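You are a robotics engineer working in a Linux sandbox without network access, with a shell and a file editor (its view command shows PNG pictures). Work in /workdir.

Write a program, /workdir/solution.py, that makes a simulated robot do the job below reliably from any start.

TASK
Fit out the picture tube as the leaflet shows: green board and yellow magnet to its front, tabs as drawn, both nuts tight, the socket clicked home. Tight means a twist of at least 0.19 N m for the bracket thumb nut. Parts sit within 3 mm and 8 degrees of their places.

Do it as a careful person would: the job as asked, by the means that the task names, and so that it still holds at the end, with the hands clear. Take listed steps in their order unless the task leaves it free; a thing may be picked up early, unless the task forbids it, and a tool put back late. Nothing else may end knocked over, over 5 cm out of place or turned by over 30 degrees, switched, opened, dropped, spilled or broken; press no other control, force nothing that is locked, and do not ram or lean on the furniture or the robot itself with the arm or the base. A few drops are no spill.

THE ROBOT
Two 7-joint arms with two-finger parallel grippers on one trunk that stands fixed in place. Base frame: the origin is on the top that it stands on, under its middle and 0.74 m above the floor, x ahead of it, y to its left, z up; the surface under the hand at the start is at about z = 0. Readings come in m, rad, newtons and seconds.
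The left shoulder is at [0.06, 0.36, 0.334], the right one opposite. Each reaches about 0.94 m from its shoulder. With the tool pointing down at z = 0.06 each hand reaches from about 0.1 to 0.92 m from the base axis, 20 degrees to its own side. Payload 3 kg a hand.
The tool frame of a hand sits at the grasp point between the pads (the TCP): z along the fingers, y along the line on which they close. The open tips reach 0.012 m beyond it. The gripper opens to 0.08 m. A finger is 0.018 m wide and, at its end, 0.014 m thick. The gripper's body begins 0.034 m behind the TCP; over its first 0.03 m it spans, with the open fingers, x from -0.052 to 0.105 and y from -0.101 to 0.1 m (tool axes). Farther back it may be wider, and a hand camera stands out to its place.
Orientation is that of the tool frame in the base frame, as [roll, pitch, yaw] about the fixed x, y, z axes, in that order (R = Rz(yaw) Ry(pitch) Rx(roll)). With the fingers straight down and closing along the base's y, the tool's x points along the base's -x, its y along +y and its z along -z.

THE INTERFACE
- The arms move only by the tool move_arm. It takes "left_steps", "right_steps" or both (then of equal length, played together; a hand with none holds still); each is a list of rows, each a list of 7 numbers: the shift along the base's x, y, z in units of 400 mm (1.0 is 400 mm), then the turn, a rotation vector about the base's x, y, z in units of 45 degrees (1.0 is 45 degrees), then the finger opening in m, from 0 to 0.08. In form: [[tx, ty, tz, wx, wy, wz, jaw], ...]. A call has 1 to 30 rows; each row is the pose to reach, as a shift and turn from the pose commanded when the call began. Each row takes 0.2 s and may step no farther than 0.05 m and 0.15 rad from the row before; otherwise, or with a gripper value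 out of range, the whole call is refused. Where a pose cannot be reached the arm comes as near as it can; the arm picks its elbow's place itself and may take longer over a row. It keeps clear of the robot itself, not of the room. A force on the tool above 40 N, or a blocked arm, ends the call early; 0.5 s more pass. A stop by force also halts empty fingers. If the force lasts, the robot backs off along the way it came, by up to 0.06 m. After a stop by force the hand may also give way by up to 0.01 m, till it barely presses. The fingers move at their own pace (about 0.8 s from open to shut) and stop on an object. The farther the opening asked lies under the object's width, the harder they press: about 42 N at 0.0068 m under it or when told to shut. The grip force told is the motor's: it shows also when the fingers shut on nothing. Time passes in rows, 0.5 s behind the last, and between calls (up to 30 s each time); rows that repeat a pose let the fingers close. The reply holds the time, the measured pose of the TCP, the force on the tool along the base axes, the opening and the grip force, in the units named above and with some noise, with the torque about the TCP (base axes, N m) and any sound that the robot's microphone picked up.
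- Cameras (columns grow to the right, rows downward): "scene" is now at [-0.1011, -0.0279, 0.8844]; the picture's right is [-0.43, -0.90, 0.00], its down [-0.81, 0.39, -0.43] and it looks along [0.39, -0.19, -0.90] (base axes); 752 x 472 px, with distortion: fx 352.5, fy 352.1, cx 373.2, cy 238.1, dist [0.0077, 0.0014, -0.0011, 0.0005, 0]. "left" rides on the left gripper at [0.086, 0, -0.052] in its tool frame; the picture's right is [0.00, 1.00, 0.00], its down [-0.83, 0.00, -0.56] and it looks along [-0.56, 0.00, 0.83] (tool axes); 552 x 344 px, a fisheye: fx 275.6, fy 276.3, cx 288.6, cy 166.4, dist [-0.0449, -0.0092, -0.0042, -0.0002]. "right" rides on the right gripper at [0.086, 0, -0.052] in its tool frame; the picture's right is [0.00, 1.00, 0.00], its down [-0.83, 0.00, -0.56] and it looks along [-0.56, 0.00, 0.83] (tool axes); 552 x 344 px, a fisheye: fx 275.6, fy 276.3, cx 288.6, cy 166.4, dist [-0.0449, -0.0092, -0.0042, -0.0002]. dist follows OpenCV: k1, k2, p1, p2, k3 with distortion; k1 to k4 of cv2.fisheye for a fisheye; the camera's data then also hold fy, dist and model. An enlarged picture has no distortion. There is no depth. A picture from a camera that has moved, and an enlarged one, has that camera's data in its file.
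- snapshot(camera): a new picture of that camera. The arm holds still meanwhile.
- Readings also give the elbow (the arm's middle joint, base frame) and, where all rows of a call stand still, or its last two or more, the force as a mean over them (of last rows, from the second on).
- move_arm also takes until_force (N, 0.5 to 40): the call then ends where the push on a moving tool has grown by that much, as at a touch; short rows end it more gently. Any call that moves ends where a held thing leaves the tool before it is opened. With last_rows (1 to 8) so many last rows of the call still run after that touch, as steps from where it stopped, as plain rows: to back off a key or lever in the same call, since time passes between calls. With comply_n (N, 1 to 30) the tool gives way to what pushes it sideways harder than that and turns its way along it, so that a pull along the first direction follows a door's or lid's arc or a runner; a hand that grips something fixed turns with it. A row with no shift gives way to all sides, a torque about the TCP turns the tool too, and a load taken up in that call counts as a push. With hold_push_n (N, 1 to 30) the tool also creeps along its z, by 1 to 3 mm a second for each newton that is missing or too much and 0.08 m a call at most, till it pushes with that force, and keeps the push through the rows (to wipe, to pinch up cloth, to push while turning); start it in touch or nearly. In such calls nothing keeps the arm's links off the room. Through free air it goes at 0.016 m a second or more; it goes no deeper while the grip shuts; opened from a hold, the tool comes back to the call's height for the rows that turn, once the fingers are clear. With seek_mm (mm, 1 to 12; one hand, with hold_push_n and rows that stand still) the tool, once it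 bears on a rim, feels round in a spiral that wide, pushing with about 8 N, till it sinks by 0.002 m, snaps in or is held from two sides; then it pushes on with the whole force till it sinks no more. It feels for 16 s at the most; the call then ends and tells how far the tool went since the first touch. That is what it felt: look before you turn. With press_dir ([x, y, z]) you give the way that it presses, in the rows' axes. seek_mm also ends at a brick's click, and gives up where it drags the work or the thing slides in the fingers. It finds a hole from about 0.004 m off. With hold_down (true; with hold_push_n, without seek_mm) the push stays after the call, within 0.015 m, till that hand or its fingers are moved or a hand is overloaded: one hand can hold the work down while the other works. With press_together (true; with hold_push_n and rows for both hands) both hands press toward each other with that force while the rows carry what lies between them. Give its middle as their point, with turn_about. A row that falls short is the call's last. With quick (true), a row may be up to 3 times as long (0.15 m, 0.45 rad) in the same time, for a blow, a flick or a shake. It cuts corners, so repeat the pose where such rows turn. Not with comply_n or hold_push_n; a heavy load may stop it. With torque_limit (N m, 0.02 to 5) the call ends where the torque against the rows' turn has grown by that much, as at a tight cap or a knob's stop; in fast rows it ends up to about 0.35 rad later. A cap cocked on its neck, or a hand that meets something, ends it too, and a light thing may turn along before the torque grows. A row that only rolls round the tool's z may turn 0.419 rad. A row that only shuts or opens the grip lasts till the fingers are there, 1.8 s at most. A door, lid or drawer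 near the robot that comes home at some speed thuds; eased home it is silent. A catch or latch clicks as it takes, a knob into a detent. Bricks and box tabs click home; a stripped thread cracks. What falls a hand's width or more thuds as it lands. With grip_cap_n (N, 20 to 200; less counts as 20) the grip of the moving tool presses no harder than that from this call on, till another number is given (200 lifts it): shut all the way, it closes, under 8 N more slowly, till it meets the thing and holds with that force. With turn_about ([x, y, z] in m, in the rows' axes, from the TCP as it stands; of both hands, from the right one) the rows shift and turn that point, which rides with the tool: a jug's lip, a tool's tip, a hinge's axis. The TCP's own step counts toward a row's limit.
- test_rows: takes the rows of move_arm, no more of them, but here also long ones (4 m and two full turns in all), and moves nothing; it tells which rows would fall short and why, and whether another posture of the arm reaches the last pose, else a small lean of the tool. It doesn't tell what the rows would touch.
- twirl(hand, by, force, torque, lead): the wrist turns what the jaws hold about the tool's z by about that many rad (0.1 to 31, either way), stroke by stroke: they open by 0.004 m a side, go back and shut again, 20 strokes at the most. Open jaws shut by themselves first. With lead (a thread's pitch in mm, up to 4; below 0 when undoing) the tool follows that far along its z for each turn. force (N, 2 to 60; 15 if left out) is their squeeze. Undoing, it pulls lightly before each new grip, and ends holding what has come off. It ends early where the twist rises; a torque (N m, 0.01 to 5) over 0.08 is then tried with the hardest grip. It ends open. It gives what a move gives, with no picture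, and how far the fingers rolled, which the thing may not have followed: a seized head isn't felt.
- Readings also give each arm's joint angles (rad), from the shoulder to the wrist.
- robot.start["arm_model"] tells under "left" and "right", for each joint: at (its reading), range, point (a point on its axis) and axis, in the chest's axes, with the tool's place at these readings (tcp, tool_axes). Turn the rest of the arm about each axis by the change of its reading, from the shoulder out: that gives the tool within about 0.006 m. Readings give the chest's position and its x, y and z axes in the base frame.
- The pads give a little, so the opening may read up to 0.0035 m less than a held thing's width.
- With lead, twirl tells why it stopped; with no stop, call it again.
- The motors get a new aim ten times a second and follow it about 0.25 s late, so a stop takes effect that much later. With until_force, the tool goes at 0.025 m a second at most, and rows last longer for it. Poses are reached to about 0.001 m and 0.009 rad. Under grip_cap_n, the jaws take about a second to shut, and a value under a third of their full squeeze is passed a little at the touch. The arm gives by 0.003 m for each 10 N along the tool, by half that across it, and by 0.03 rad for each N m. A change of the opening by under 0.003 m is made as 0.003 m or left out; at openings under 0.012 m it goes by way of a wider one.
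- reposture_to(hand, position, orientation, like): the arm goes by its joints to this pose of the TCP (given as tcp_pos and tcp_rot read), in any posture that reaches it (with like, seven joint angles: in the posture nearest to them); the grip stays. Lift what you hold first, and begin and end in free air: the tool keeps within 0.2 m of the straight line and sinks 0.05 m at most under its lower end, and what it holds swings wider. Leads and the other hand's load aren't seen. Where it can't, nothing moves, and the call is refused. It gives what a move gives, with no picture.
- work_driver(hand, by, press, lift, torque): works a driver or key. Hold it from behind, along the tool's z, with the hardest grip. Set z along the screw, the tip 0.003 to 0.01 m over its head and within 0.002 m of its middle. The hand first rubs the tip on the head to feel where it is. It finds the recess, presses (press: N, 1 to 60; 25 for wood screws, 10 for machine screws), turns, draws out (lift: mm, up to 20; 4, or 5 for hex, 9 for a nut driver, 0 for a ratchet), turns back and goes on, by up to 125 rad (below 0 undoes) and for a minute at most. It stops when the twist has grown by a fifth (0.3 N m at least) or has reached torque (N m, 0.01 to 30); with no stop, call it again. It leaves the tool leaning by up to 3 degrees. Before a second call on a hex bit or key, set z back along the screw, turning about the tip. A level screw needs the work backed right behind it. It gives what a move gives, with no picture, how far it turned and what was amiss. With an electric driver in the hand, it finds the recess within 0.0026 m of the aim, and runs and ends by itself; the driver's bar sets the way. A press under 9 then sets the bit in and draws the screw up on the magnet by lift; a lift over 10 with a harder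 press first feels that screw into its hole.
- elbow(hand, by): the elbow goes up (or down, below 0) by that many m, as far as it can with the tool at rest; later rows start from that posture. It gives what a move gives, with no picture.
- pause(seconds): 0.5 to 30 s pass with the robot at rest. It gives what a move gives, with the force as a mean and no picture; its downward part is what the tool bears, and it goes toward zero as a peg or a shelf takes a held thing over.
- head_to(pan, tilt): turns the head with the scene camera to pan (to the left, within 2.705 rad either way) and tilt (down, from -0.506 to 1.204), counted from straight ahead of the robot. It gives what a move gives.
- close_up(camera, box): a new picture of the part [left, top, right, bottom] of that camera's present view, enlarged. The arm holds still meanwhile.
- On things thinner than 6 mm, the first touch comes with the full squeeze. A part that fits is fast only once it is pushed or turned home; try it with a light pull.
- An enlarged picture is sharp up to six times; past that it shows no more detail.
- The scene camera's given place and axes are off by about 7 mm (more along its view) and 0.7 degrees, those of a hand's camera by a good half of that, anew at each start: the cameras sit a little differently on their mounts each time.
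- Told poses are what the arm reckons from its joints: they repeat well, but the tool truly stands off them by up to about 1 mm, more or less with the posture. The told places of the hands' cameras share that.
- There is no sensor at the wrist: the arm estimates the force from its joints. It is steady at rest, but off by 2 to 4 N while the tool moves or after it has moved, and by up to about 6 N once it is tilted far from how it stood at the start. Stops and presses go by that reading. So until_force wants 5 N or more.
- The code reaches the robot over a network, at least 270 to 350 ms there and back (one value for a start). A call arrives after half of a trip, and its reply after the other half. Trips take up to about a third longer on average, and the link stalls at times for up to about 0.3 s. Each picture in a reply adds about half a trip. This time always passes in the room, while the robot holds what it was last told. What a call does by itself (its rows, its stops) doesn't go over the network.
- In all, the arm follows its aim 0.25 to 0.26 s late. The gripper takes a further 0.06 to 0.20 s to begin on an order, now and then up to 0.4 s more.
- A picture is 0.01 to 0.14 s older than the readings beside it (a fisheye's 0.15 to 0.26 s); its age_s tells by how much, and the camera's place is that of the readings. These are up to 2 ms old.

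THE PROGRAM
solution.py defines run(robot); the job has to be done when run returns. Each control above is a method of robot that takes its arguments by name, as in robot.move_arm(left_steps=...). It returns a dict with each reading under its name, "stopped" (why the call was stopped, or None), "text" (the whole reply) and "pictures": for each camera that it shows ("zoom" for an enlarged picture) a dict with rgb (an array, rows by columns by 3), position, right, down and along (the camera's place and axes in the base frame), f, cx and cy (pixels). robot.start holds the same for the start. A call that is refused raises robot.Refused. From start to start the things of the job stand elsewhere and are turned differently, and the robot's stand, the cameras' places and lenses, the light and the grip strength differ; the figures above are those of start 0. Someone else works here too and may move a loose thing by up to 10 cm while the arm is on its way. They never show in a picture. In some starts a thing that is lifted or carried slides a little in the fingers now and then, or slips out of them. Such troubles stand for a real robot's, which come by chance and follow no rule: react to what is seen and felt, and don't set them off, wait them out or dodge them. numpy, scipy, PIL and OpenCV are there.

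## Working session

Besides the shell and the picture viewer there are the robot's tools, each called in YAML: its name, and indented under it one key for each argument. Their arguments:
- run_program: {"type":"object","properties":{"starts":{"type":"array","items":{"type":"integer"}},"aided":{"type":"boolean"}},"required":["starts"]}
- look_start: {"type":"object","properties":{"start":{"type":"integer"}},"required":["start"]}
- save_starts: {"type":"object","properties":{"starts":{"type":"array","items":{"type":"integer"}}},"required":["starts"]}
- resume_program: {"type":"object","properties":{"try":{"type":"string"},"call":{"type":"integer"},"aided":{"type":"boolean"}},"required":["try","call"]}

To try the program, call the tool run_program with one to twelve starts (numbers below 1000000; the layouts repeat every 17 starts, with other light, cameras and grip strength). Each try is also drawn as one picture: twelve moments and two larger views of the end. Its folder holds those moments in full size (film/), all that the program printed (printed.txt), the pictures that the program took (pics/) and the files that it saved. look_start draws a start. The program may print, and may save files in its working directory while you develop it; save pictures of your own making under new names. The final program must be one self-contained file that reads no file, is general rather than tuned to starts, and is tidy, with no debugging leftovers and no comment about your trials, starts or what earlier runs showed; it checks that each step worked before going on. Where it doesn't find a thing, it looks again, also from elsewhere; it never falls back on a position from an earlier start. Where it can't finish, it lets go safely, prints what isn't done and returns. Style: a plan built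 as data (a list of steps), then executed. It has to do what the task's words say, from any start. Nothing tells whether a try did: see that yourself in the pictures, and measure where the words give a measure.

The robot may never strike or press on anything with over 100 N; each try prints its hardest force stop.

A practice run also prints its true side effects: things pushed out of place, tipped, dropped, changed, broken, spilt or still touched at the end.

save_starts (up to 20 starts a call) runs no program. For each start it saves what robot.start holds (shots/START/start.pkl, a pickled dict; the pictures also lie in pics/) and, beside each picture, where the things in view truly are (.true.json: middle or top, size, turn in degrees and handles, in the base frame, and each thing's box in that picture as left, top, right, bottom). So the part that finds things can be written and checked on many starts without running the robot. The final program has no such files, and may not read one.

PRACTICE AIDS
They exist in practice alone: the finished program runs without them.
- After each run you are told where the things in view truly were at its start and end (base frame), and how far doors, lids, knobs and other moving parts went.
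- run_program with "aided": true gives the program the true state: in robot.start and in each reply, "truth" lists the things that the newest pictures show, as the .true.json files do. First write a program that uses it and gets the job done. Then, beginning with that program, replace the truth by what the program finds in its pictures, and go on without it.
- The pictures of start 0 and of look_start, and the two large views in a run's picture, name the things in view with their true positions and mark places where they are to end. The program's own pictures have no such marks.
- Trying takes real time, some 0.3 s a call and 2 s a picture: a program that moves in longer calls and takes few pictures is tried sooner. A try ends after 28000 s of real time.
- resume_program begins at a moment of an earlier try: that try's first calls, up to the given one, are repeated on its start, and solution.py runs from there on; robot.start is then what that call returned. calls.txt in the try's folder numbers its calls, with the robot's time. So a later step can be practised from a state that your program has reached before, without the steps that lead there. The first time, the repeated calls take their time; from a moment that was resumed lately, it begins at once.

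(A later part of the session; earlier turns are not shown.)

```bash
cd /workdir; cat src/e_view.py src/f_scene.py
```

```text
# ---------------------------------------------------------------- pictures

FAINT = 0.3                         # the step in tone for each pixel that counts half as an edge


class View:
    """A picture with its camera; `mount` corrects the camera's told pose."""

    def __init__(self, picture, mount=np.eye(4)):
        self.rgb = picture["rgb"].astype(np.float32)
        self.focal = np.array([picture["f"], picture.get("fy", picture["f"])])
        self.centre, self.bend = np.array([picture["cx"], picture["cy"]]), picture.get("dist")
        axes = Rotation.from_matrix(np.c_[picture["right"], picture["down"], picture["along"]])
        self.told = pose(picture["position"], axes.as_rotvec())
        self.T = self.told @ mount
        self.tone = cv2.GaussianBlur(np.sqrt(self.rgb + 4), (0, 0), 0.7)

    def project(self, points):
        """Pixels of points in the base frame."""
        p = (points - self.T[:3, 3]) @ self.T[:3, :3]
        if self.bend is None:
            return self.centre + self.focal * p[..., :2] / np.maximum(p[..., 2:], 1e-6)
        off = np.hypot(p[..., :1], p[..., 1:2]) + 1e-12
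        angle = np.arctan2(off, p[..., 2:])
        bent = angle * np.polyval([*self.bend[::-1], 1], np.minimum(angle, 1.2) ** 2)
        return self.centre + self.focal * p[..., :2] * bent / off

    def inside(self, pixels, border=2):
        return np.all((pixels > border) & (pixels < np.array(self.rgb.shape[1::-1]) - 1 - border), -1)

    def scale(self, point):
        """Pixels for each metre at a point."""
        across = np.cross(point - self.T[:3, 3], self.T[:3, 1])
        return np.linalg.norm(self.project(point + MM * across / np.linalg.norm(across)) - self.project(point)) / MM

    def chroma(self, points):
        return chroma_of(sample(self.rgb, self.project(points)))

    def aim(self, height=0.0):
        """The point at a height that shows in the middle of the picture (of a fisheye: on its axis)."""
        ray = np.zeros(2) if self.bend is not None else (np.array(self.rgb.shape[1::-1]) / 2 - self.centre) / self.focal
        ray = self.T[:3, :3] @ np.r_[ray, 1]
        return self.T[:3, 3] + ray * (height - self.T[2, 3]) / ray[2]


def chroma_of(rgb):
    """Log ratios of red and of blue to green."""
    logs = np.log(rgb + 3)
    return logs[..., [0, 2]] - logs[..., 1:2]


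def within(chroma, colour):
    return np.all((chroma > np.array(colour)[:, 0]) & (chroma < np.array(colour)[:, 1]), -1)


def sample(image, pixels):
    """The image's values at an array of pixel positions."""
    rows = np.clip(pixels, -9, 9999).astype(np.float32).reshape(len(pixels), -1, 2)
    values = cv2.remap(image, rows, None, cv2.INTER_LINEAR, borderMode=cv2.BORDER_REPLICATE)
    return values.reshape(pixels.shape[:-1] + image.shape[2:])


def plane(centre, reach, step):
    """A level square grid of points; its rows run along y and its columns along x."""
    ticks = np.arange(-np.ceil(reach / step), np.ceil(reach / step) + 1) * step
    return np.stack(np.broadcast_arrays(ticks[None], ticks[:, None], 0), -1) + centre


def edge_peaks(view, edges, T, reach):
    """Where the picture has an edge across each edge point, within `reach` pixels.

    Gives the points that face the camera, their normals in the picture, the pixels found and a weight for each.
    """
    sight = apply(np.linalg.inv(T), view.T[:3, 3]) - edges[:, 0]
    edges = edges[(sight * edges[:, 2]).sum(1) > np.minimum(0.1 * np.linalg.norm(sight, axis=1), sight[:, 2] - MM)]
    pixels = view.project(apply(T, edges[:, 0]))
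    tangent = view.project(apply(T, edges[:, 0] + 0.1 * MM * edges[:, 1])) - pixels
    tangent /= np.linalg.norm(tangent, axis=1, keepdims=True)
    normal = tangent[:, ::-1] * (1, -1)
    offsets = np.arange(-np.ceil(reach) - 1.5, np.ceil(reach) + 1.6, 0.5)
    line = pixels[:, None] + offsets[:, None] * normal[:, None]
    profile = sum(sample(view.tone, line + k * tangent[:, None]) for k in (-1, 0, 1)) / 3
    slope, offsets = np.linalg.norm(profile[:, 2:] - profile[:, :-2], axis=-1), offsets[2:-2]
    before, here, after = slope[:, :-2], slope[:, 1:-1], slope[:, 2:]
    strength = np.where((here >= before) & (here > after), here ** 2 / (here ** 2 + FAINT ** 2), 0)
    k = np.arange(len(here)), np.argmax(strength * here ** 0.3 * np.exp(-(offsets / reach) ** 2), axis=1)
    between = np.clip((after - before)[k] / np.maximum(2 * here - before - after, 1e-6)[k], -1, 1) / 4
    return edges[:, 0], normal, pixels + (offsets[k[1]] + between)[:, None] * normal, strength[k] * view.inside(pixels)


def fit_edges(views, edges, T, slack, reach, marks=None):
    """Move a shape from T till its edges lie on those in the pictures: (pose, share of the edges that were found).

    `slack` tells how far it may be off along and about its own axes (0 holds it); six more numbers free the
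    camera's mount likewise, and the views are then left corrected. The edges may at first be `reach` off.
    `marks` gives for each view a point of the shape and its pixel.
    """
    slack = np.r_[slack, np.zeros(12 - len(slack))]
    free, middle = slack > 0, edges[:, 0].mean(0)
    cameras, scales = [v.T for v in views], np.array([v.scale(apply(T, middle)) for v in views])

    def move(x):
        d = np.zeros(12)
        d[free] = x * slack[free]
        for view, camera in zip(views, cameras):
            view.T = camera @ pose(d[6:9], d[9:])
        return T @ pose(middle + d[:3], d[3:6]) @ pose(-middle)

    def misses(x):
        at = move(x)
        return np.concatenate([((v.project(apply(at, points)) - found) * normal).sum(1)
                               for v, (points, normal, found, _) in zip(views, peaks)]
                              + [v.project(apply(at, point)) - found for v, (point, found) in zip(views, marks or [])])

    x = np.zeros(free.sum())
    for narrow in (1, 1, .6, .4, .25, .15, .15):
        at, widths = move(x), np.maximum(1.5, reach * narrow * scales)
        peaks = [edge_peaks(v, edges, at, width) for v, width in zip(views, widths)]
        counts = [len(p[3]) for p in peaks]
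        strength, widths = np.concatenate([p[3] for p in peaks]), np.repeat(widths, counts)
        for _ in range(3):
            miss = misses(x)
            weights = np.full(len(miss), 4.0)
            weights[:len(widths)] = np.sqrt(strength / (widths ** 2 + (2.5 * miss[:len(widths)]) ** 2))
            J = np.array([misses(x + 1e-3 * e) - miss for e in np.eye(len(x))]) * weights / 1e-3
            x = x - np.linalg.solve(J @ J.T + np.eye(len(x)), J @ (miss * weights) + x)
    close = np.exp(-(misses(x)[:len(widths)] / np.repeat(np.maximum(1, 0.3 * MM * scales), counts)) ** 2)
    return move(x), (strength * close).mean()


def edge_field(view, grid, step):
    """The direction of the edges on a level grid, as complex numbers of twice their angle and of size up to 1."""
    pixels = view.project(grid)
    blur = max(0.3, 0.45 * step * view.scale(grid.mean((0, 1))))
    flat = sample(cv2.GaussianBlur(view.tone, (0, 0), blur), pixels)
    slope = cv2.Sobel(flat, -1, 1, 0, scale=1 / 8) + 1j * cv2.Sobel(flat, -1, 0, 1, scale=1 / 8)
    power = (abs(slope) ** 2).sum(-1)
    faint = FAINT * min(1, step * view.scale(grid.mean((0, 1))))
    return (slope ** 2).sum(-1) / (power + 0.5 * cv2.GaussianBlur(power, (0, 0), 2) + faint ** 2) * view.inside(pixels)


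def match_edges(field, edges, step, turn=0):
    """For each place on the grid of an edge field, how well the edges match there, seen from above."""
    place, along = (np.exp(1j * turn) * (edges[:, k, 0] + 1j * edges[:, k, 1]) for k in (0, 1))
    size = int(abs(place).max() / step) + 2
    kernel = np.zeros((2 * size + 1,) * 2, complex)
    np.add.at(kernel, tuple(np.rint(v / step).astype(int) + size for v in (place.imag, place.real)), -along ** 2)
    return sum(cv2.filter2D(np.float32(f(field)), -1, np.float32(f(kernel))) for f in (np.real, np.imag)) / len(edges)


def search_edges(view, edges, centre, reach, step, turns=(0,), keep=4):
    """Level poses at the height of `centre` in which the shape's topmost edges best match the picture."""
    height = edges[:, 0, 2].max()
    edges = edges[edges[:, 0, 2] > height - 1.6 * MM]
    grid = plane(centre + UP * height, reach + np.linalg.norm(edges[:, 0, :2], axis=1).max(), step)
    field = edge_field(view, grid, step)
    best, turned = np.zeros(field.shape), np.zeros(field.shape)
    for turn in turns:
        match = match_edges(field, edges, step, turn)
        turned, best = np.where(match > best, turn, turned), np.maximum(match, best)
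    near = abs(grid[..., :2] - centre[:2]).max(-1) <= reach
    rows, columns = np.nonzero((best == ndimage.maximum_filter(best, 5)) & near & (best > 0.1))
    order = np.argsort(-best[rows, columns])[:keep]
    return [level(grid[r, c] - UP * height, turned[r, c]) for r, c in zip(rows[order], columns[order])]


def find_pins(view, tube, reach):
    """The middle of the tips of the tube's pins, within `reach` of where the pose `tube` has it, or None.

    The tips show as bright spots, unless they lie in the shade; the cap's rim below them is a second cue.
    """
    step, middle = 0.125 * MM, apply(tube, UP * PIN_TOP)
    grid = plane(middle, reach + .013, step)
    flat = cv2.GaussianBlur(sample(view.tone.mean(-1), view.project(grid)), (0, 0), 3.2)
    (yy, xy), xx = np.gradient(np.gradient(flat, axis=0)), np.gradient(np.gradient(flat, axis=1), axis=1)
    spots = np.sqrt(np.maximum(-(xx + yy) / 2 - np.hypot((xx - yy) / 2, xy), 0) / 0.05)
    match = np.mean([np.roll(np.tanh(spots), (-round(y / step), -round(x / step)), (0, 1))
                     for x, y, _ in PINS @ tube[:3, :3].T], 0)
    rim = match_edges(edge_field(view, grid + UP * (CAP_TOP - PIN_TOP), step), CAP, step)
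    match = np.where(np.linalg.norm(grid - middle, axis=-1) < reach, match + 0.5 * rim, 0)
    best = np.unravel_index(match.argmax(), match.shape)
    rival = match[np.linalg.norm(grid - grid[best], axis=-1) > 1.5 * MM].max()
    return grid[best] if match[best] > max(0.6, 1.3 * rival) else None

# ---------------------------------------------------------------- reading the scene

PLAIN = 0.3                         # how plainly the colour of a nose has to show


def bench_chroma(views):
    """The chroma of the green bench, from the greener pixels of the pictures."""
    pixels = np.concatenate([chroma_of(cv2.blur(v.rgb, (3, 3)))[::3, ::3].reshape(-1, 2) for v in views])
    return np.median(pixels[pixels[:, 0] < np.percentile(pixels[:, 0], 30)], 0) + (.015, 0)


def find_tube(views, bench):
    """The tube's pose from pictures of the bench, by its stand and the red spot on its front, or None."""
    found = []
    for view in views:
        for T in search_edges(view, STAND, view.aim(), .2, 1.5 * MM, np.arange(0, 180, 2) * DEG, keep=3):
            if within(view.chroma(apply(T, STAND_FACE)) - bench, BEIGE).mean() > 0.5:
                found.append(fit_edges([view], STAND, T, (.003, .003, .004, 0, 0, .03), .002))
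    T, share = max(found, key=lambda f: f[1], default=(None, 0))
    if share < 0.45:
        return None
    ways = [level(T[:3, 3] * (1, 1, 0), azimuth_of(side * T[:3, 0])) for side in (1, -1)]
    red = [sum(within(v.chroma(apply(T, ANODE)) - bench, SCARLET).mean() for v in views) for T in ways]
    return ways[int(np.argmax(red))] if abs(red[0] - red[1]) > 0.2 else None


def turn_to_nose(views, bench, part, T):
    """T turned to where the colour and the edges of the part's nose show, and how plainly its colour does."""
    n, turns = part.nose, np.arange(720) * 0.5 * DEG
    spin = (T[:3, :3] @ Rotation.from_rotvec(turns[:, None] * UP).as_matrix()).transpose(0, 2, 1)
    patch = box_points((part.radius + MM, n.reach - MM / 2), (MM / 2 - n.half, n.half - MM / 2), (n.top, n.top), 1.5 * MM)
    rim = np.vstack([oblong(part.radius, n.reach - bevel, n.half - bevel, n.top, sides=3) for bevel in (0, .8 * MM)])
    patch, places, along = patch @ spin + T[:3, 3], rim[:, 0] @ spin + T[:3, 3], rim[:, 1] @ spin
    tints, edges = [], []
    for view in [view for view in views if view.inside(view.project(patch)).mean() > 0.8]:
        step = max(0.25 * MM, 0.8 / view.scale(T[:3, 3]))
        steep, flat = (((sample(view.tone, view.project(places + way * step))
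                         - sample(view.tone, view.project(places - way * step))) ** 2).sum(-1)
                       for way in (np.cross(along, T[:3, 2]), along))
        edges.append(((steep - flat) / (steep + flat + 4 * FAINT ** 2)).mean(1))
        tints.append(np.tanh(np.maximum((view.chroma(patch) - bench) @ n.tint, 0) / 0.2).mean(1))
    if not tints:
        return T, 0
    tint = np.mean(tints, 0)
    best = ndimage.gaussian_filter1d(tint + 0.5 * np.mean(edges, 0), 2, mode="wrap").argmax()
    return T @ level((0, 0, 0), turns[best]), tint[best] - np.median(tint)


def fit_part(view, bench, part, starts, slack, reach):
    """The best fit of a part's edges from some poses; `slack` leaves out the turn about its own axis."""
    slack = (*slack, .08 if part.symmetry > 1 else 0)
    T, share = max((fit_edges([view], part.edges(), T, slack, reach) for T in starts), key=lambda fit: fit[1])
    if part.nose:
        T, plain = turn_to_nose([view], bench, part, T)
        share *= plain > PLAIN
    return T, share


def sightings(view, bench, part, centre, reach, keep=4):
    """Where a picture shows the part, level and within `reach` of `centre`: [(share of its edges, pose)]."""
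    step = np.clip(0.9 / view.scale(centre + UP * part.height), 0.3 * MM, 1.2 * MM)
    turns = {BRACKET: np.arange(0, 180, 1.5), SOCKET: np.arange(0, 45, 5)}.get(part, np.zeros(1)) * DEG
    found = []
    for T in search_edges(view, np.vstack(part.rims), centre, reach, step * (1 + (part is BRACKET)), turns, keep):
        if within(view.chroma(apply(T, circle(part.face, part.height)[:, 0])) - bench, part.colour).mean() < 0.5:
            continue
        T, plain = turn_to_nose([view], bench, part, T) if part.nose else (T, 1)
        if plain > PLAIN:
            found.append(fit_part(view, bench, part, [T], (.002, .002, .001, 0, 0), 1.2 * MM)[::-1])
    return sorted(found, key=lambda f: -f[0])


def find_parts(views, bench, part):
    """Where pictures of the bench show a part: [(score, pose)], the best first."""
    seen = sorted([s for v in views for z in part.lies_at for s in sightings(v, bench, part, v.aim(z), .27, keep=10)],
                  key=lambda s: -s[0])
    found = []
    while seen:
        T = seen[0][1]
        same = [np.linalg.norm(other[:2, 3] - T[:2, 3]) < .01 for _, other in seen]
        shares, seen = [s[0] for s, alike in zip(seen, same) if alike], [s for s, alike in zip(seen, same) if not alike]
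        T[2, 3] = min(part.lies_at, key=lambda z: abs(z - T[2, 3]))
        if part.nose:
            T = turn_to_nose(views, bench, part, T)[0]
        found.append((shares[0] + 0.25 * sum(shares[1:2]), T))
    return sorted(found, key=lambda f: -f[0])


class Relief:
    """Whatever stands on the bench: the room that no line of sight to bare bench has passed through."""
    STEP, LOW, HIGH = .005, np.array([0, -1.1, 0]), np.array([.76, .5, .38])
    CEILING = .28                   # nothing on the bench is higher
    SLENDER = 1.45                  # nor higher than that many times its width

    def __init__(self, views, bench):
        xs, ys, self.zs = (np.arange(a, b, self.STEP) for a, b in zip(self.LOW, self.HIGH))
        self.floor = np.stack(np.meshgrid(xs, ys, [0], indexing="ij"), -1)[:, :, 0]
        self.centre, self.radius, self.top = (self.LOW + self.HIGH)[:2] / 2, 1, self.CEILING + .02
        bare = [(v, self.bare(v, bench)) for v in views]
        taken = ~self.clear(bare, self.floor)
        full = np.zeros(taken.shape + (int(self.CEILING / self.STEP),), bool)
        full[taken] = ~self.clear(bare, self.floor[taken][:, None] + UP * self.zs[:full.shape[2], None])
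        labels, _ = ndimage.label(full)
        heights = (np.isin(labels, labels[taken, 0]) * np.arange(1, full.shape[2] + 1)).max(-1) * self.STEP
        patches, n = ndimage.label(taken)
        width = 2 * self.STEP * ndimage.maximum(ndimage.distance_transform_edt(taken), patches, np.arange(n + 1))
        self.heights, self.field = np.minimum(heights, self.SLENDER * width[patches]), None

    @staticmethod
    def bare(view, bench):
        """The pixels that show bare bench."""
        rgb = cv2.blur(view.rgb, (3, 3))
        green = np.uint8(within(chroma_of(rgb) - bench, BENCH) & (rgb[..., 1] > 20))
        green = cv2.morphologyEx(green, cv2.MORPH_OPEN, np.ones((5, 5)))
        _, labels, stats, _ = cv2.connectedComponentsWithStats(green, connectivity=4)
        return green * (stats[:, cv2.CC_STAT_AREA] > 600)[labels]

    @staticmethod
    def clear(bare, points):
        seen = np.zeros(points.shape[:-1], bool)
        for view, mask in bare:
            pixels = view.project(points[~seen])
            inside = view.inside(pixels)
            inside[inside] = mask[tuple(np.rint(pixels[inside]).astype(int).T[::-1])]
            seen[~seen] = inside
        return seen

    def leave_out(self, obstacles, margin):
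        """Forget what is known better as these obstacles."""
        for o in obstacles:
            self.heights[o.distance(self.floor - UP) < margin] = 0
        self.field = None

    def distance(self, p):
        if self.field is None:
            heights = ndimage.grey_opening(self.heights, 2)
            heights = np.maximum(heights, ndimage.maximum_filter(heights, 3) * (heights > 0))
            free = self.zs >= heights[..., None]
            self.field = np.float32((ndimage.distance_transform_edt(free) - 0.5) * self.STEP)
            self.field -= np.float32(np.clip((self.zs - .08) * 0.1, 0, .012))
        index = (p - self.LOW) / self.STEP
        gap = ndimage.map_coordinates(self.field, np.moveaxis(index, -1, 0), order=1, mode="nearest")
        return np.hypot(np.maximum(gap, 0), np.maximum(self.LOW[0] - .015 - p[..., 0], 0)) + np.minimum(gap, 0)
```

```bash
cd /workdir; cat src/g_plan.py src/h_eye.py src/y_plan.py
```

```text
# ---------------------------------------------------------------- choosing grips

CARRY = .180                        # height of a held part's underside while it is moved over the tube
EASY = 0.12                         # the score of a move that leaves the arm all the room it needs


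@dataclass(frozen=True)
class Seat:
    """Where a part belongs, in the tube's frame."""
    part: Part
    height: float
    turn: float = 0.0
    post: int = 0                   # on the neck (0), or on the post to the left (1) or right (-1) of the tube's x
    gates: tuple = (.168,)          # heights of the underside just before it has to pass over something

    def __str__(self):
        return {1: "left ", 0: "", -1: "right "}[self.post] + self.part.name

    def pose(self, tube):
        return tube @ level((0, self.post * POST_SPAN, self.height), self.turn)


@dataclass(frozen=True)
class Grip:
    """How the tool stands on a part: the camera's side from the part's x, the lean, and the shift to that side."""
    side: float
    lean: float
    slide: float = 0.0
    floor: float = 0.0              # how high over the bench the part lies
    aside: float = 0.0              # a shift along the closing line: the fingers draw the part in as they shut

    def opening(self, part):
        return 2 * (part.radius + abs(self.aside)) + (.010 if self.aside else .016)

    def pad_drop(self):
        """How far the pads' lowest corner hangs under their middle."""
        return .009 * (np.cos(self.lean) + abs(np.sin(self.lean)))

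    def height_on(self, part):
        """Height of the pads' middle over the part's underside, with the whole hand clear of the bench."""
        body = (HAND_BODY - (0, 0, PAD_MIDDLE)) @ tool_pose((0, 0, 0), 0, self.lean)[2, :3]
        return max(part.grip_height, max(self.pad_drop() + .001, .002 - body.min()) - self.floor)

    def tool_on(self, part):
        """The tool's pose in the part's frame."""
        T = tool_pose(heading(self.side) * self.slide + UP * self.height_on(part), self.side, self.lean)
        return T @ pose((0, self.aside, -PAD_MIDDLE))

    def suits(self, part):
        """Whether the pads get enough of the part, and keep off its nose."""
        overlap = part.height - self.height_on(part) + self.pad_drop()
        return (overlap > min(.0045, 0.7 * part.height) and abs(wrap(self.side, np.pi)) <= part.free
                and self.opening(part) <= .0801)

    def resembles(self, other):
        return abs(wrap(self.side - other.side)) + abs(self.lean - other.lean) + 10 * abs(self.slide - other.slide) < 0.3

    def plainness(self):
        """1 for the grip that is surest to hold a part, and less for awkward ones."""
        return 1 - 0.3 * abs(self.lean - 20 * DEG) - 12 * abs(self.aside) - 2 * abs(self.slide)


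def at_height(T, z):
    return shifted(T, UP * (z - T[2, 3]))


def lowest(seat, tool):
    """How low the hand can bring a part's underside before the gripper's body nears the tube's pins."""
    if seat.part in (BRACKET, NUT):
        return seat.height
    palm = apply(tool, np.array([0, 0, -PALM]))
    over = palm[2] + (np.hypot(*palm[:2]) - .006) * np.tan(np.arccos(-tool[2, 2]))
    return max(seat.height, PIN_TOP + .004 - over)


def beside(part, goal, tool, tube):
    """The pose of a held part at which the camera sees both it and the tube's pins."""
    T = pose((*tube[:2, 3], CARRY)) @ pose(-goal[:3, 3]) @ goal
    toward = heading(azimuth_of((goal @ tool)[:3, 1 if part is BRACKET else 0]))
    room = .03 if part is BRACKET else .016
    return shifted(T, -toward * ((part.outline() @ goal[:3, :3].T @ toward).max() + room))


def alike(part, T):
    """The poses in which a part looks as it does at T."""
    n = part.symmetry or 18
    return [T @ level((0, 0, 0), k * 2 * np.pi / n) for k in range(n)]


def turned_like(part, T, other):
    """T, turned to lie as near to the azimuth of `other` as the part's symmetry allows."""
    turn = azimuth_of(other[:3, 0]) - azimuth_of(T[:3, 0])
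    return pose(T[:3, 3], UP * (turn - (wrap(turn, 2 * np.pi / part.symmetry) if part.symmetry else 0))) @ pose(-T[:3, 3]) @ T


@dataclass
class Choice:
    """A way to move a part: taken at the pose `start` with `grip`, it is brought to the pose `goal`."""
    score: float = 0.0
    grip: Grip = None
    start: np.ndarray = None
    goal: np.ndarray = None


class Grips:
    """Finds grips in which the arm can both take a part and bring it to its place."""

    def __init__(self, arm):
        self.arm = arm

    def score(self, tools, jaw):
        found = self.arm.course(tools, hand_points(jaw), keep=1)
        return found[0][0] if found else 0

    def at_bench(self, tool, jaw):
        """How easily the hand comes down to the pose `tool`."""
        score = self.score([shifted(tool, UP * HOVER * t) for t in (1, .5, 0)], jaw)
        return score if score and self.arm.allows(tool, jaw) else 0

    def take(self, part, T, grip):
        return self.at_bench(T @ grip.tool_on(part), grip.opening(part))

    @staticmethod
    def way_in(seat, goal, tool, tube):
        """The tool's poses from beside the neck down to the seat."""
        heights = np.linspace(CARRY, lowest(seat, tool) + .006, 3)
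        return [T @ tool for T in [beside(seat.part, goal, tool, tube)] + [at_height(goal, z) for z in heights]]

    def for_tube(self, seat, tube, floor):
        """The grips that can fit a part, the best first."""
        part, goal = seat.part, seat.pose(tube)
        if part is BRACKET:
            options = [(T, Grip(0, lean * DEG, slide, floor)) for T in alike(part, goal) for lean in (20, 25, 30, 40)
                       for slide in (-.05, -.06, -.07)]
        else:
            toward, options = azimuth_of(self.arm.kin.shoulder - goal[:3, 3]), []
            for azimuth in toward + np.arange(-90, 91, 15) * DEG:
                T = turned_like(part, goal, level((0, 0, 0), azimuth))
                side = round(wrap(azimuth - azimuth_of(T[:3, 0])), 4)
                options += [(T, Grip(side, lean * DEG)) for lean in ((25, 35, 45) if part is NUT else (35, 40, 45))]
        fits = [Choice(self.score(self.way_in(seat, T, grip.tool_on(part), tube), 2 * part.radius + .008), grip, goal=T)
                for T, grip in options if grip.suits(part)]
        return sorted([fit for fit in fits if fit.score > 0], key=lambda fit: -fit.score)

    def direct(self, part, T, fits):
        """The best of `fits` in which the part can be taken from T."""
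        best, tried = Choice(), set()
        for fit in fits:
            if fit.score > best.score and fit.grip not in tried:
                tried.add(fit.grip)
                for start in alike(part, T):
                    ease = self.take(part, start, fit.grip)
                    score = min(fit.score, ease) + 0.01 * ease
                    if score > best.score:
                        best = replace(fit, score=score, start=start)
        return best

    def any_takes(self, part, T):
        """The best few of all grips in which the part can be taken from T."""
        slides = (-.07, -.06, 0, .06, .07) if part is BRACKET else (0,)
        grips = [Grip(side * DEG, lean * DEG, slide, T[2, 3], aside * MM) for side in range(0, 360, 10)
                 for lean in (-30, -20, -10, 0, 10, 20, 35, 45, 50, 55) for slide in slides
                 for aside in (0, -6, 6, -12, 12, -20, 20, -27, 27)]
        rated = []
        for grip in sorted([grip for grip in grips if grip.suits(part)], key=lambda grip: -grip.plainness()):
            if sum(score > EASY * grip.plainness() for score, _ in rated) >= 8:
                break
            rated.append((self.leeway(part, T, grip, -0.25), grip))
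        best = []
        for _, grip in sorted(rated, key=lambda r: -r[0]):
            if len(best) < 8 and not any(grip.resembles(other) for other in best):
                best.append(grip)
        best[:3] = [self.improved(part, T, grip) for grip in best[:3]]
        takes = [Choice(min(EASY, self.take(part, T, grip)) * grip.plainness(), grip, T) for grip in best]
        return sorted([take for take in takes if take.score > 0], key=lambda take: -take.score)

    def leeway(self, part, T, grip, least):
        """A rough score for taking a part; below 0 and down to `least`, it tells how much room is missing."""
        tools = [shifted(T @ grip.tool_on(part), UP * height) for height in (0, HOVER)]
        layers = self.arm.ratings(tools, hand_points(grip.opening(part)), least)
        score = min([scores.max() for _, scores in layers], default=least)
        return min(score, min(score, EASY) * grip.plainness())

    def improved(self, part, T, grip):
        """A grip near `grip` that leaves the arm more room, found by small random changes."""
        best, slide = self.leeway(part, T, grip, -0.25), grip.slide
        for size in np.linspace(1, 0.3, 200 if best < 0.7 * EASY else 0):
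            change = self.arm.space.random.normal(0, size, 4) * (4 * DEG * (part is not BRACKET), 3 * DEG, MM, 3 * MM)
            other = Grip(grip.side + change[0], np.clip(grip.lean + change[1], -35 * DEG, 58 * DEG),
                         np.clip(grip.slide + change[2], slide - .006, slide + .006), grip.floor, grip.aside + change[3])
            score = self.leeway(part, T, other, min(best, 0)) if other.suits(part) else best
            if score > best:
                best, grip = score, other
        return grip

    def by_way_of(self, part, T, fits, places):
        """The best way to move a part to one of `places` from which it can be fitted."""
        takes, best = self.any_takes(part, T), Choice()
        for laid in places:
            if not takes or best.score > 0.9 * min(takes[0].score, fits[0].score):
                break
            if nearest(self.arm.space.room, apply(laid, part.outline())[None] + UP * .006)[0] < .005:
                continue
            onward = None
            for take in [take for take in takes if take.score > best.score]:
                score = min(take.score, self.take(part, laid, replace(take.grip, aside=0)))
                if score > best.score:
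                    onward = onward or self.direct(part, laid, fits[:6])
                    if min(score, onward.score) > best.score:
                        best = replace(take, score=min(score, onward.score), goal=laid)
        return best

# ---------------------------------------------------------------- the hand's camera

class Eye:
    """The right hand's camera."""

    def __init__(self, arm):
        self.arm, self.mount = arm, np.eye(4)
        self.lens = View(arm.robot.start["pictures"]["right"])
        self.on_tool = np.linalg.inv(arm.T) @ self.lens.told

    def whole(self):
        return View(self.arm.robot.snapshot(camera="right")["pictures"]["right"], self.mount)

    def cut(self, box):
        reply = self.arm.robot.close_up(camera="right", box=[float(side) for side in box])
        return View(reply["pictures"]["zoom"], self.mount)

    def zoom(self, points, margin):
        """An enlarged picture of some points, with a margin round them."""
        self.lens.T = self.arm.T @ self.on_tool @ self.mount
        pixels, size = self.lens.project(points), np.array(self.lens.rgb.shape[1::-1])
        half = np.clip(np.ptp(pixels, axis=0).max() / 2 + margin * self.lens.scale(points.mean(0)), 40, size[1] / 2 - 1)
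        middle = np.clip((pixels.min(0) + pixels.max(0)) / 2, half + .5, size - half - .5)
        return self.cut([*middle - half, *middle + half])

    def tool_to_see(self, point, azimuth, lean, distance):
        """The tool's pose at which the camera looks at a point from a distance."""
        T = tool_pose((0, 0, 0), azimuth, lean)
        return shifted(T, point - apply(T @ self.on_tool, UP * distance))

# ---------------------------------------------------------------- the plan

TAB = 47.5 * DEG                    # from the tube's front to each centring ring's tab, as the leaflet draws them
NUTS = [Seat(NUT, .113, post=post, gates=(STUD_TOP + .004,)) for post in (1, -1)]
SEATS = [Seat(CUSHION, .068), Seat(YOKE, .076), Seat(BRACKET, .108, 90 * DEG, gates=(.168, STUD_TOP + .004)), *NUTS,
         Seat(RED, .113, -TAB), Seat(BLUE, .121, TAB), Seat(MAGNET, .129), Seat(TRAP, .143),
         Seat(SOCKET, .164, gates=(PIN_TOP + .003,))]

PLAN = [("take the left hand out of the way", Job.clear_left_hand),
        ("find the tube", Job.locate_tube),
        ("calibrate the hand's camera", Job.calibrate),
        ("find the parts", Job.locate_parts),
        *[(f"fit the {seat}", Job.fit, seat) for seat in SEATS[:5]],
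        *[(f"tighten the {seat}", Job.tighten, seat) for seat in NUTS],
        *[(f"fit the {seat}", Job.fit, seat) for seat in SEATS[5:]],
        ("take the hand clear", Job.withdraw)]
ATTEMPTS = 5


def attempt(job, name, action, *arguments):
    """Do one step; after trouble, get clear and try again. Tells whether it worked."""
    for tried in range(ATTEMPTS):
        try:
            if tried:
                job.back_off()
            action(job, *arguments)
            return True
        except (Failed, job.robot.Refused) as trouble:
            print(f"{name}: {trouble}")
    return False


def run(robot):
    job = Job(robot)
    for k, step in enumerate(PLAN):
        if not attempt(job, *step):
            attempt(job, "let go", Job.back_off)
            print("Not done: " + "; ".join(name for name, *_ in PLAN[k:]))
            return
    print("The picture tube is fitted out.")
```

```bash
cd /workdir; cat src/i_job.py
```

```text
# ---------------------------------------------------------------- the job

WALL = Block((1.24, -.3), 0, (.5, 1.5), 1.5)
UNSEEN = Block((.64, -.3), 0, (.5, 1.5), Relief.CEILING)    # where things may stand, before the bench is known
LEFT_REST = np.array([.40, .38, .40])
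SURVEY_HEIGHT = .35
LOOKOUTS = [(.30, -.70, 180, 38), (.36, -.58, 180, 15), (.30, -.45, 180, 38), (.36, -.33, 180, 15),
            (.30, -.20, 180, 38), (.36, -.08, 180, 15), (.30, .05, 180, 38)]        # x, y, the camera's side, lean
OVERLOOKS = [(.56, -.10, 0, 0), (.56, -.35, 0, 0), (.56, -.60, 0, 0), (.22, -.94, 180, 30)]     # to see behind things
TILE = (158, 0, 418, 260)                                   # the part of the picture that the fingers leave free
SEEN, SURE = 0.47, 0.55                                     # the share of edges that tells a part: close, from afar
KIT = .48                                                   # the tube's own parts lie within this distance of it
STROKE, SPIN_HEIGHT, TURNING_JAW = 1.56, .135, .034
WRENCH_STROKE, WRENCH_HEIGHT = 0.7, .129
TIGHT = 0.28                                                # N m as read: the task's 0.19, and the wrist's own drag
BEAR_DOWN = 15                                              # N


def happens(outcomes, times):
    """Whether so many of the outcomes are true; no more of them are drawn than that takes."""
    return len(list(islice(filter(None, outcomes), times))) == times


class Job:
    """What is known of the bench, and the things that the robot can do on it."""

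    def __init__(self, robot):
        self.robot, self.arm = robot, Arm(robot)
        self.eye, self.grips = Eye(self.arm), Grips(self.arm)
        self.bench = self.tube = self.relief = None
        self.tiles, self.wholes, self.rounds = [], [], 0    # the last pictures of the bench
        self.things, self.rests, self.strangers = None, [], []
        self.fitted = []                                    # the seats that have their part
        self.held = self.tool = None                        # the part in the hand, and the tool's pose in its frame

    # ------------------------------------------------------------ getting to know the bench

    def clear_left_hand(self):
        """Lift both hands over everything on the bench, and take the left one out of the way."""
        start = np.array(self.robot.start["left_tcp_pos"])
        way = [start, np.maximum(start, (-1, -1, LEFT_REST[2])), LEFT_REST]
        rows = [p for a, b in zip(way, way[1:]) for p in np.linspace(a, b, int(np.linalg.norm(b - a) / .045) + 2)[1:]]
        reply = self.robot.move_arm(left_steps=[[*map(float, (p - start) / 0.4), 0, 0, 0, 0.08] for p in rows])
        if np.linalg.norm(reply["left_tcp_pos"] - LEFT_REST) > .05:
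            raise Failed("the left hand didn't get there")
        if self.arm.T[2, 3] < SURVEY_HEIGHT - .02:
            self.arm.glide(at_height(self.arm.T, SURVEY_HEIGHT))

    def furnish(self, without=None):
        """Tell the arm what stands in the room."""
        room = [WALL, UNSEEN]
        if self.relief:
            room = [WALL, self.relief, *self.rests, *tube_obstacles(self.tube)]
            room += [o for s in self.fitted if s is not without for o in s.part.obstacles(s.pose(self.tube))]
            room += [o for t in self.things or [] if t is not without for o in t.part.obstacles(t.T)]
        self.arm.space.room = room

    def look_round(self):
        """Take pictures of the whole bench from above, each time from somewhat other places."""
        aside, turn = [(0, 0), (.05, 12), (-.05, -12)][self.rounds % 3]
        self.rounds, self.tiles, self.wholes = self.rounds + 1, [], []
        self.furnish()
        if self.arm.jaw < .08:
            self.arm.set_jaw(.08)
        for k, (x, y, side, lean) in enumerate(LOOKOUTS + OVERLOOKS):
            try:
                self.arm.reach([tool_pose((x, y + aside, SURVEY_HEIGHT), (side + turn) * DEG, lean * DEG)])
            except NoWay:
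                continue
            self.wholes.append(self.eye.whole())
            if k < len(LOOKOUTS):
                self.tiles.append(self.eye.cut(TILE))
        if not self.tiles:
            raise NoWay("the arm can't look at the bench")
        self.bench = bench_chroma(self.tiles)

    def map_bench(self):
        """Work out what stands on the bench, besides the robot, the tube and its parts."""
        self.relief = Relief(self.wholes + self.tiles, self.bench)
        foot = self.arm.kin.shoulder[:2]
        self.relief.leave_out([Pillar(foot - (x, 0), .095, 0) for x in (.005, .04, .08)] + [Pillar((0, 0), .05, 0)], .012)
        self.relief.leave_out([*tube_obstacles(self.tube), *self.rests], .015)
        self.relief.leave_out([o for t in self.things or [] for o in t.part.obstacles(t.T)], .015)
        self.furnish()

    def locate_tube(self):
        self.look_round()
        self.tube = find_tube(self.tiles, self.bench)
        if self.tube is None:
            raise Failed("the tube wasn't seen")
        self.map_bench()

    def calibrate(self):
        """Find how the camera sits on the hand, from pictures of the tube from three sides."""
        cap, views = apply(self.tube, UP * CAP_TOP), []
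        toward = azimuth_of(self.arm.kin.shoulder - cap) + self.arm.space.random.uniform(-5, 5) * DEG
        self.eye.mount = np.eye(4)
        for side, lean, distance in [(-60, 35, .15), (0, 45, .12), (60, 35, .15)]:
            self.arm.reach([self.eye.tool_to_see(cap, toward + side * DEG, lean * DEG, distance)])
            views.append(self.eye.zoom(np.vstack([apply(self.tube, STAND[:, 0]), cap]), .02))
        slack = (.01, .01, 0, 0, 0, .05) + 3 * (.004,) + 3 * (.006,)
        T, _ = fit_edges(views, STAND, self.tube, slack, .008)
        pins = [find_pins(view, T, .005) for view in views]
        if any(p is None for p in pins):
            raise Failed("the tube's pins weren't seen")
        marks = [(UP * PIN_TOP, view.project(p)) for view, p in zip(views, pins)]
        for view in views:
            view.T = view.told
        T, share = fit_edges(views, STAND, T, slack, .008, marks)
        if share < 0.4:
            raise Failed("the pictures of the tube don't agree")
        self.tube, self.eye.mount = T, np.linalg.inv(views[0].told) @ views[0].T
        for view in self.tiles + self.wholes:
            view.T = view.told @ self.eye.mount

    def take_stock(self):
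        """Find the parts that are still to be fitted, in the last pictures of the bench or else in new ones."""
        if not self.tiles:
            self.look_round()
            T = find_tube(self.tiles, self.bench)
            if T is not None and not np.allclose(T[:2, [0, 3]], self.tube[:2, [0, 3]], atol=(.04, .005)):
                self.tube = T
        wanted = [seat.part for seat in SEATS if seat not in self.fitted]
        taken, self.things = tube_obstacles(self.tube)[:1], []
        found = [(score, part, T) for part in dict.fromkeys(wanted) for score, T in find_parts(self.tiles, self.bench, part)]
        for score, part, T in sorted(found, key=lambda f: -f[0]):
            place = T[:3, 3] * (1, 1, 0)
            others = taken + [o for p, o in self.strangers if p is part]
            if (part in wanted and score > SURE and np.linalg.norm(place - self.tube[:3, 3]) < KIT
                    and nearest(others, place[None, None])[0] > 0):
                wanted.remove(part)
                self.things.append(Thing(part, T))
                taken += part.obstacles(T)
                if T[2, 3] > 0 and not self.rests:
                    self.rests = [Block(place, azimuth_of(T[:3, 0]), REST_HALF, REST_TOP)]
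        self.map_bench()
        self.tiles = []
        return wanted

    def locate_parts(self):
        missing = self.take_stock()
        if missing and self.rounds < 3:
            raise Failed("not seen: " + ", ".join(part.name for part in missing))

    # ------------------------------------------------------------ measuring

    def gauge_tube(self):
        """Measure the tube anew from where the hand is: its turn by the stand, its place by the pins."""
        view = self.eye.zoom(apply(self.tube, STAND[:, 0]), .015)
        T, share = fit_edges([view], STAND, self.tube, (.004, .004, .001, 0, 0, .03), .005)
        T = T if share > 0.15 else self.tube
        pins = find_pins(self.eye.zoom(apply(T, CAP[:, 0] + UP * CAP_TOP), .012), T, .008)
        if pins is None:
            self.things = None
            raise Failed("the tube's pins weren't seen")
        self.tube = level(pins * (1, 1, 0), azimuth_of(T[:3, 0]))

    def visit_tube(self):
        """Go over the tube and measure it anew."""
        if self.things is None:
            self.take_stock()
        self.furnish()
        for _ in self.viewpoints(apply(self.tube, UP * CAP_TOP), .15):
            return self.gauge_tube()
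        raise NoWay("the arm can't look at the tube")

    def gauge_hold(self):
        """Measure how the part sits in the hand."""
        part, T = self.held, self.arm.T @ np.linalg.inv(self.tool)
        view = self.eye.zoom(apply(T, part.outline()), .012)
        firm, loose = (.002, .002, .001, .005, .005), (.002, .002, .004, .1, .1)
        best, share = fit_part(view, self.bench, part, [T], loose if part is BRACKET else firm, 2 * MM)
        starts = [T, best]
        if share < 0.6:
            across = self.arm.T[:3, 1]
            for drop in (0, .004, .008):
                starts += [turned_like(part, S, T) for _, S in sightings(view, self.bench, part, T[:3, 3] - UP * drop, .012, 2)]
            starts += [pose(self.arm.T[:3, 3], across * tilt * DEG) @ pose(-self.arm.T[:3, 3]) @ T for tilt in (-20, -10, 10, 20)]
        other, more = fit_part(view, self.bench, part, starts, loose, 2 * MM)
        if more > share + 0.17:
            best, share = other, more
        if share < 0.4:
            raise Failed(f"the {part.name} doesn't sit in the hand as it should")
        self.tool = np.linalg.inv(best) @ self.arm.T

    def holds(self):
        return abs(self.arm.width - 2 * self.held.radius) < .005 and self.arm.squeeze > 1.5

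    def check_hold(self):
        if not self.holds():
            raise Failed(f"the {self.held.name} isn't in the hand")

    # ------------------------------------------------------------ moving parts

    def viewpoints(self, point, distance):
        """Take the camera to one side of a point after another, as far as the arm gets there."""
        toward = azimuth_of(self.arm.kin.shoulder - point)
        for side in (0, 50, -50, 100, -100):
            try:
                self.arm.reach([self.eye.tool_to_see(point, toward + side * DEG, 35 * DEG, distance)])
            except NoWay:
                continue
            yield True

    def look_at(self, thing):
        """A part's pose, from a close look at where it was: from here, and if need be from elsewhere."""
        part, share, T = thing.part, 0, None
        for _ in chain([None], islice(self.viewpoints(thing.T[:3, 3], .22), 2)):
            view = self.eye.zoom(apply(thing.T, part.outline()), .016)
            share, T = max([(share, T)] + sightings(view, self.bench, part, thing.T[:3, 3], .014), key=lambda s: s[0])
            if share > SEEN:
                return T
        self.things = None
        if share > 0.25:
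            self.strangers.append((part, Pillar(T[:3, 3], .004, 1)))
        raise Failed(f"the {part.name} isn't where it was")

    def pick(self, thing, choice):
        """Look at a part from close by, take it and lift it."""
        arm, part, tool = self.arm, thing.part, choice.grip.tool_on(thing.part)
        hover = [shifted(choice.start @ tool, UP * HOVER * t) for t in (1, .5)]
        self.furnish()
        arm.set_jaw(choice.grip.opening(part))
        arm.reach(hover)
        T = self.look_at(thing)
        if not np.allclose(arm.T, hover[0], atol=.03):
            arm.reach(hover)
        thing.T = T = turned_like(part, at_height(T, thing.T[2, 3]), choice.start)
        self.furnish(without=thing)
        if np.linalg.norm(turn_between(T, choice.start)) > 15 * DEG or not self.grips.take(part, T, choice.grip):
            raise Failed(f"the {part.name} lies otherwise than it seemed")
        arm.glide(shifted(T @ tool, UP * (part.height + .012)))
        arm.lower(T @ tool, until_force=10)
        if np.linalg.norm((arm.T - T @ tool)[:3, 3]) > .0035:
            self.things = None
            raise Bumped(f"the hand met something beside the {part.name}")
        arm.shut(part.squeeze)
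        centred = shifted(T, arm.T[:3, 1] * (arm.T[:3, 1] @ (arm.T - T)[:3, 3]))
        self.held, self.tool = part, np.linalg.inv(centred) @ arm.T
        self.things = [t for t in self.things if t is not thing]
        self.check_hold()
        arm.load = apply(np.linalg.inv(self.tool), part.outline())
        arm.nudge(UP * HOVER)
        self.check_hold()

    def release(self):
        self.arm.set_jaw(self.held.opening())
        self.held = self.arm.load = None

    def free_spots(self, count=3):
        """Places on the bench with much room round them, where the arm works easily."""
        grid = plane(np.array([.3, -.3, 0]), .4, .02).reshape(-1, 3)
        radius = np.linalg.norm(grid[:, :2] - self.arm.kin.shoulder[:2], axis=1)
        grid = grid[(radius > .28) & (radius < .5) & (grid[:, 0] > .15)]
        room = nearest(self.arm.space.room, grid[:, None], within=.12) - 0.1 * np.linalg.norm(grid - self.tube[:3, 3], axis=1)
        spots = []
        for spot in grid[np.argsort(-room)]:
            if len(spots) < count and all(np.linalg.norm(spot - other) > .08 for other in spots):
                spots.append(spot)
        return spots

    def places_for(self, thing):
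        """Poses to which a part may be moved: the bracket stays on its rest, where it has one."""
        if thing.T[2, 3] > 0:
            rest = level((*self.rests[0].centre, REST_TOP), azimuth_of(thing.T[:3, 0]))
            return [rest @ level((along, 0, 0), turn * DEG) for turn in (0, 15, -15, 30, -30, 45, -45)
                    for along in (0, -.02, .02)]
        return [level(spot, turn * DEG) for spot in [thing.T[:3, 3], *self.free_spots()] for turn in range(0, 360, 30)]

    def lay_down(self, T=None):
        """Set the held part on the bench: at T, or else wherever there is room."""
        arm, part = self.arm, self.held
        self.furnish()
        if T is None:
            places = [level(spot, turn * DEG) for spot in self.free_spots() for turn in range(0, 360, 30)]
            T = max(places, key=lambda T: self.grips.at_bench(T @ self.tool, part.opening()))
        arm.reach([shifted(T @ self.tool, UP * HOVER * t) for t in (1, .5)])
        self.check_hold()
        arm.nudge(-UP * HOVER / 2)
        arm.lower(shifted(T @ self.tool, -UP * MM), until_force=8)
        self.release()
        arm.nudge(UP * HOVER)
        if self.things is not None:
            self.things.append(Thing(part, T))

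    def ways(self, seat, thing):
        """The best way to fit a part as it lies and, where that is hard, the best way to move it first."""
        self.furnish(without=thing)
        fits = self.grips.for_tube(seat, self.tube, thing.T[2, 3])
        direct = self.grips.direct(thing.part, thing.T, fits)
        if not fits or direct.score > min(.05, 0.5 * fits[0].score):
            return direct, Choice()
        return direct, self.grips.by_way_of(thing.part, thing.T, fits, self.places_for(thing))

    def fetch(self, seat):
        """Take a part in a grip that can fit it, if need be after moving it to a better place; gives its goal."""
        part = seat.part
        if not any(t.part is part for t in self.things or []):
            self.take_stock()
        for moves in range(3):
            ways = [(*self.ways(seat, thing), thing) for thing in self.things if thing.part is part]
            if not ways:
                raise Failed(f"the {part.name} wasn't seen")
            direct, detour, thing = max(ways, key=lambda way: max(way[0].score, 0.3 * way[1].score))
            if direct.score > (0 if moves else 0.6 * detour.score):
                self.pick(thing, direct)
                return direct.goal
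            if not detour.score:
                break
            self.pick(thing, detour)
            self.lay_down(detour.goal)
        raise NoWay(f"the arm can't take the {part.name}")

    # ------------------------------------------------------------ fitting

    def underside(self):
        return (self.arm.T @ np.linalg.inv(self.tool))[2, 3]

    def thread(self, seat, goal, miss):
        """Measure the held part against the tube and lower it to its seat; tells whether it got there."""
        arm, part = self.arm, self.held
        self.gauge_hold()
        self.gauge_tube()
        goal = shifted(turned_like(part, seat.pose(self.tube), goal), miss[0] * heading(azimuth_of(arm.T[:3, 0])) + miss[1] * arm.T[:3, 1])
        self.furnish()
        if not self.grips.score(self.grips.way_in(seat, goal, self.tool, self.tube), 2 * part.radius + .008):
            raise NoWay(f"the {part.name} can't be fitted as it sits in the hand")
        low = THREAD_START if part is NUT else lowest(seat, self.tool)
        arm.glide(at_height(goal, CARRY + .002) @ self.tool)
        for height in (*seat.gates, low - (0 if low > seat.height and part is not NUT else .004)):
            arm.lower(at_height(goal, height) @ self.tool, until_force=8)
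            self.check_hold()
            if arm.stopped:
                break
        return self.underside() < low + .003

    def click_home(self):
        """Press the socket till it clicks, and try it with a light pull."""
        for push in (12, 20, 28):
            self.arm.lower(shifted(self.arm.T, -UP * .016), step=MM, until_force=push)
            self.arm.glide(shifted(self.arm.T, UP * .009), step=MM, until_force=7)
            if self.arm.stopped and self.underside() < SEATS[-1].height + .003:
                return self.arm.lower(shifted(self.arm.T, -UP * .008), step=MM, until_force=8)
        raise Failed("the socket didn't click home")

    def fit(self, seat):
        """Fetch a part, put it on the tube, and see that it sits as it should."""
        arm, part = self.arm, seat.part
        if seat not in self.fitted:
            goal = self.fetch(seat)
            self.furnish()
            arm.reach(self.grips.way_in(seat, goal, self.tool, self.tube))
            for miss in [(0, 0), (0, 0), (.7, 0), (-.7, 0), (0, .7), (0, -.7)]:
                self.check_hold()
                if self.thread(seat, goal, np.array(miss) * MM):
                    break
                arm.nudge(UP * (CARRY + .002 - self.underside()))
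                arm.glide(beside(part, goal, self.tool, self.tube) @ self.tool)
            else:
                raise Failed(f"the {part.name} doesn't go on")
            if part is SOCKET:
                self.click_home()
            rise = CARRY + .01 - self.underside()
            self.release()
            self.fitted.append(seat)
            arm.nudge(UP * rise)
        self.inspect(seat)

    def sight(self, seat, heights):
        """Where a picture shows a part on the tube, at about one of `heights`: its pose, or None."""
        part, T = seat.part, seat.pose(self.tube)
        view = self.eye.zoom(apply(at_height(T, heights[0]), part.outline()), .012)
        T, share = fit_part(view, self.bench, part, [at_height(T, z) for z in heights], (.001, .001, .003, 0, 0), 2 * MM)
        return T if share > 0.35 else None

    def inspect(self, seat):
        """See that a part sits where it belongs: from where the hand is, and if need be from elsewhere."""
        height = THREAD_START if seat.part is NUT else seat.height
        self.furnish()
        for elsewhere in chain([False], self.viewpoints(at_height(seat.pose(self.tube), height)[:3, 3], .17)):
            if elsewhere:
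                self.gauge_tube()
            T = self.sight(seat, [height])
            if T is not None and abs(T[2, 3] - height) < .003 and abs(turn_between(seat.pose(self.tube), T)[2]) < 6 * DEG:
                return
        raise Failed(f"the {seat.part.name} doesn't sit as it should")

    def sight_nut(self, seat):
        """Where the nut between the open fingers is."""
        nut = self.sight(seat, np.linspace(seat.height, THREAD_START, 5))
        if nut is None:
            raise Failed("the nut isn't on its stud")
        return nut[:3, 3]

    def tighten(self, seat):
        """Come to a nut from the side, run it down and pull it tight."""
        self.visit_tube()
        arm, centre = self.arm, at_height(seat.pose(self.tube), SPIN_HEIGHT)[:3, 3]
        outward = azimuth_of(centre - self.tube[:3, 3])
        way = [tool_pose(centre + heading(outward) * d, outward) for d in (.05, .025, 0)]
        self.furnish(without=seat)
        arm.set_jaw(NUT.opening())
        arm.reach(way + [tool_pose(centre, outward + t * STROKE) for t in (.25, .5, .25, 0, -.25, -.5)])
        try:
            arm.glide(way[-1], step=.01, until_force=8)
            if arm.stopped:
                raise Bumped("the hand met something beside the nut")
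            arm.glide(tool_pose((*self.sight_nut(seat)[:2], SPIN_HEIGHT), outward + STROKE / 2))
            arm.set_jaw(TURNING_JAW)
            seated = (self.spin_nut(seat) < seat.height + .0012 for _ in range(16))
            if not happens(seated, times=3):
                raise Failed("the nut doesn't come down")
            if not happens((self.wrench_nut(outward, rows=4, torque_limit=TIGHT) for _ in range(16)), times=2):
                raise Failed("the nut doesn't get tight")
            for _ in range(3):                              # a stop by torque may turn the nut back a little
                self.wrench_nut(outward, rows=12)
        finally:
            arm.set_jaw(NUT.opening())
            arm.glide(tool_pose((*arm.T[:2, 3], SPIN_HEIGHT), outward))
            arm.glide(way[0], step=.015)

    def take_nut(self):
        """Shut the fingers on the nut; gives the shift that eases the push from the side, as the tube stands loose."""
        shift = self.arm.yield_for(0)
        if abs(self.arm.width - 2 * NUT.radius) > .004:
            raise Failed("the nut isn't between the fingers")
        return shift

    def spin_nut(self, seat):
        """Turn the nut by three strokes, and see how high it then is."""
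        arm, start = self.arm, azimuth_of(self.arm.T[:3, 0])

        def roll(shift, begin, end, jaw):
            return [(shift, -UP * (begin + (end - begin) * t), jaw) for t in (0, .25, .5, .75, 1, 1)]

        arm.play(roll(self.take_nut(), 0, STROKE, 0))
        shift = UP * (SPIN_HEIGHT - arm.T[2, 3]) - arm.yield_for(TURNING_JAW)
        back = wrap(azimuth_of(arm.T[:3, 0]) - start)
        again = roll(shift, back, back + STROKE, 0) + roll(shift, back + STROKE, back, TURNING_JAW)
        arm.play(roll(shift, 0, back, TURNING_JAW) + 2 * again)
        return self.sight_nut(seat)[2]

    def wrench_nut(self, outward, rows, **options):
        """Take the nut low and turn it by a short stroke; tells whether the twist stopped that.

        The hand bears down meanwhile, so that the pads carry more twist before they slip.
        """
        arm, start = self.arm, tool_pose((*self.arm.T[:2, 3], WRENCH_HEIGHT), outward + WRENCH_STROKE / 2)
        arm.glide(start)
        shift = self.take_nut()
        turns = np.r_[np.zeros(5), np.linspace(0, WRENCH_STROKE, rows + 1), WRENCH_STROKE]
        arm.play([(shift, -UP * turn, 0) for turn in turns], hold_push_n=BEAR_DOWN, **options)
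        resisted = "torque" in (arm.stopped or "")
        unbend = UP * np.clip(arm.force[2], 0, BEAR_DOWN) * SPRING[2]
        arm.play([(unbend, STILL, jaw) for jaw in (0, TURNING_JAW, TURNING_JAW)])
        return resisted

    # ------------------------------------------------------------ after trouble, and at the end

    def back_off(self):
        """Get the hand empty and clear of everything."""
        arm = self.arm
        if self.held and not self.holds():
            self.release()
            self.things = None
        near_tube = self.tube is not None and np.linalg.norm(arm.T[:2, 3] - self.tube[:2, 3]) < .1
        rise = (CARRY + .035 if near_tube else HOVER + .02) - arm.T[2, 3]
        if rise > 0:
            arm.nudge(UP * rise, until_force=15)
        if self.held:
            self.lay_down()

    def withdraw(self):
        self.furnish()
        self.arm.reach([tool_pose((*self.arm.T[:2, 3], SURVEY_HEIGHT), azimuth_of(self.arm.T[:3, 0]), 30 * DEG)])
```

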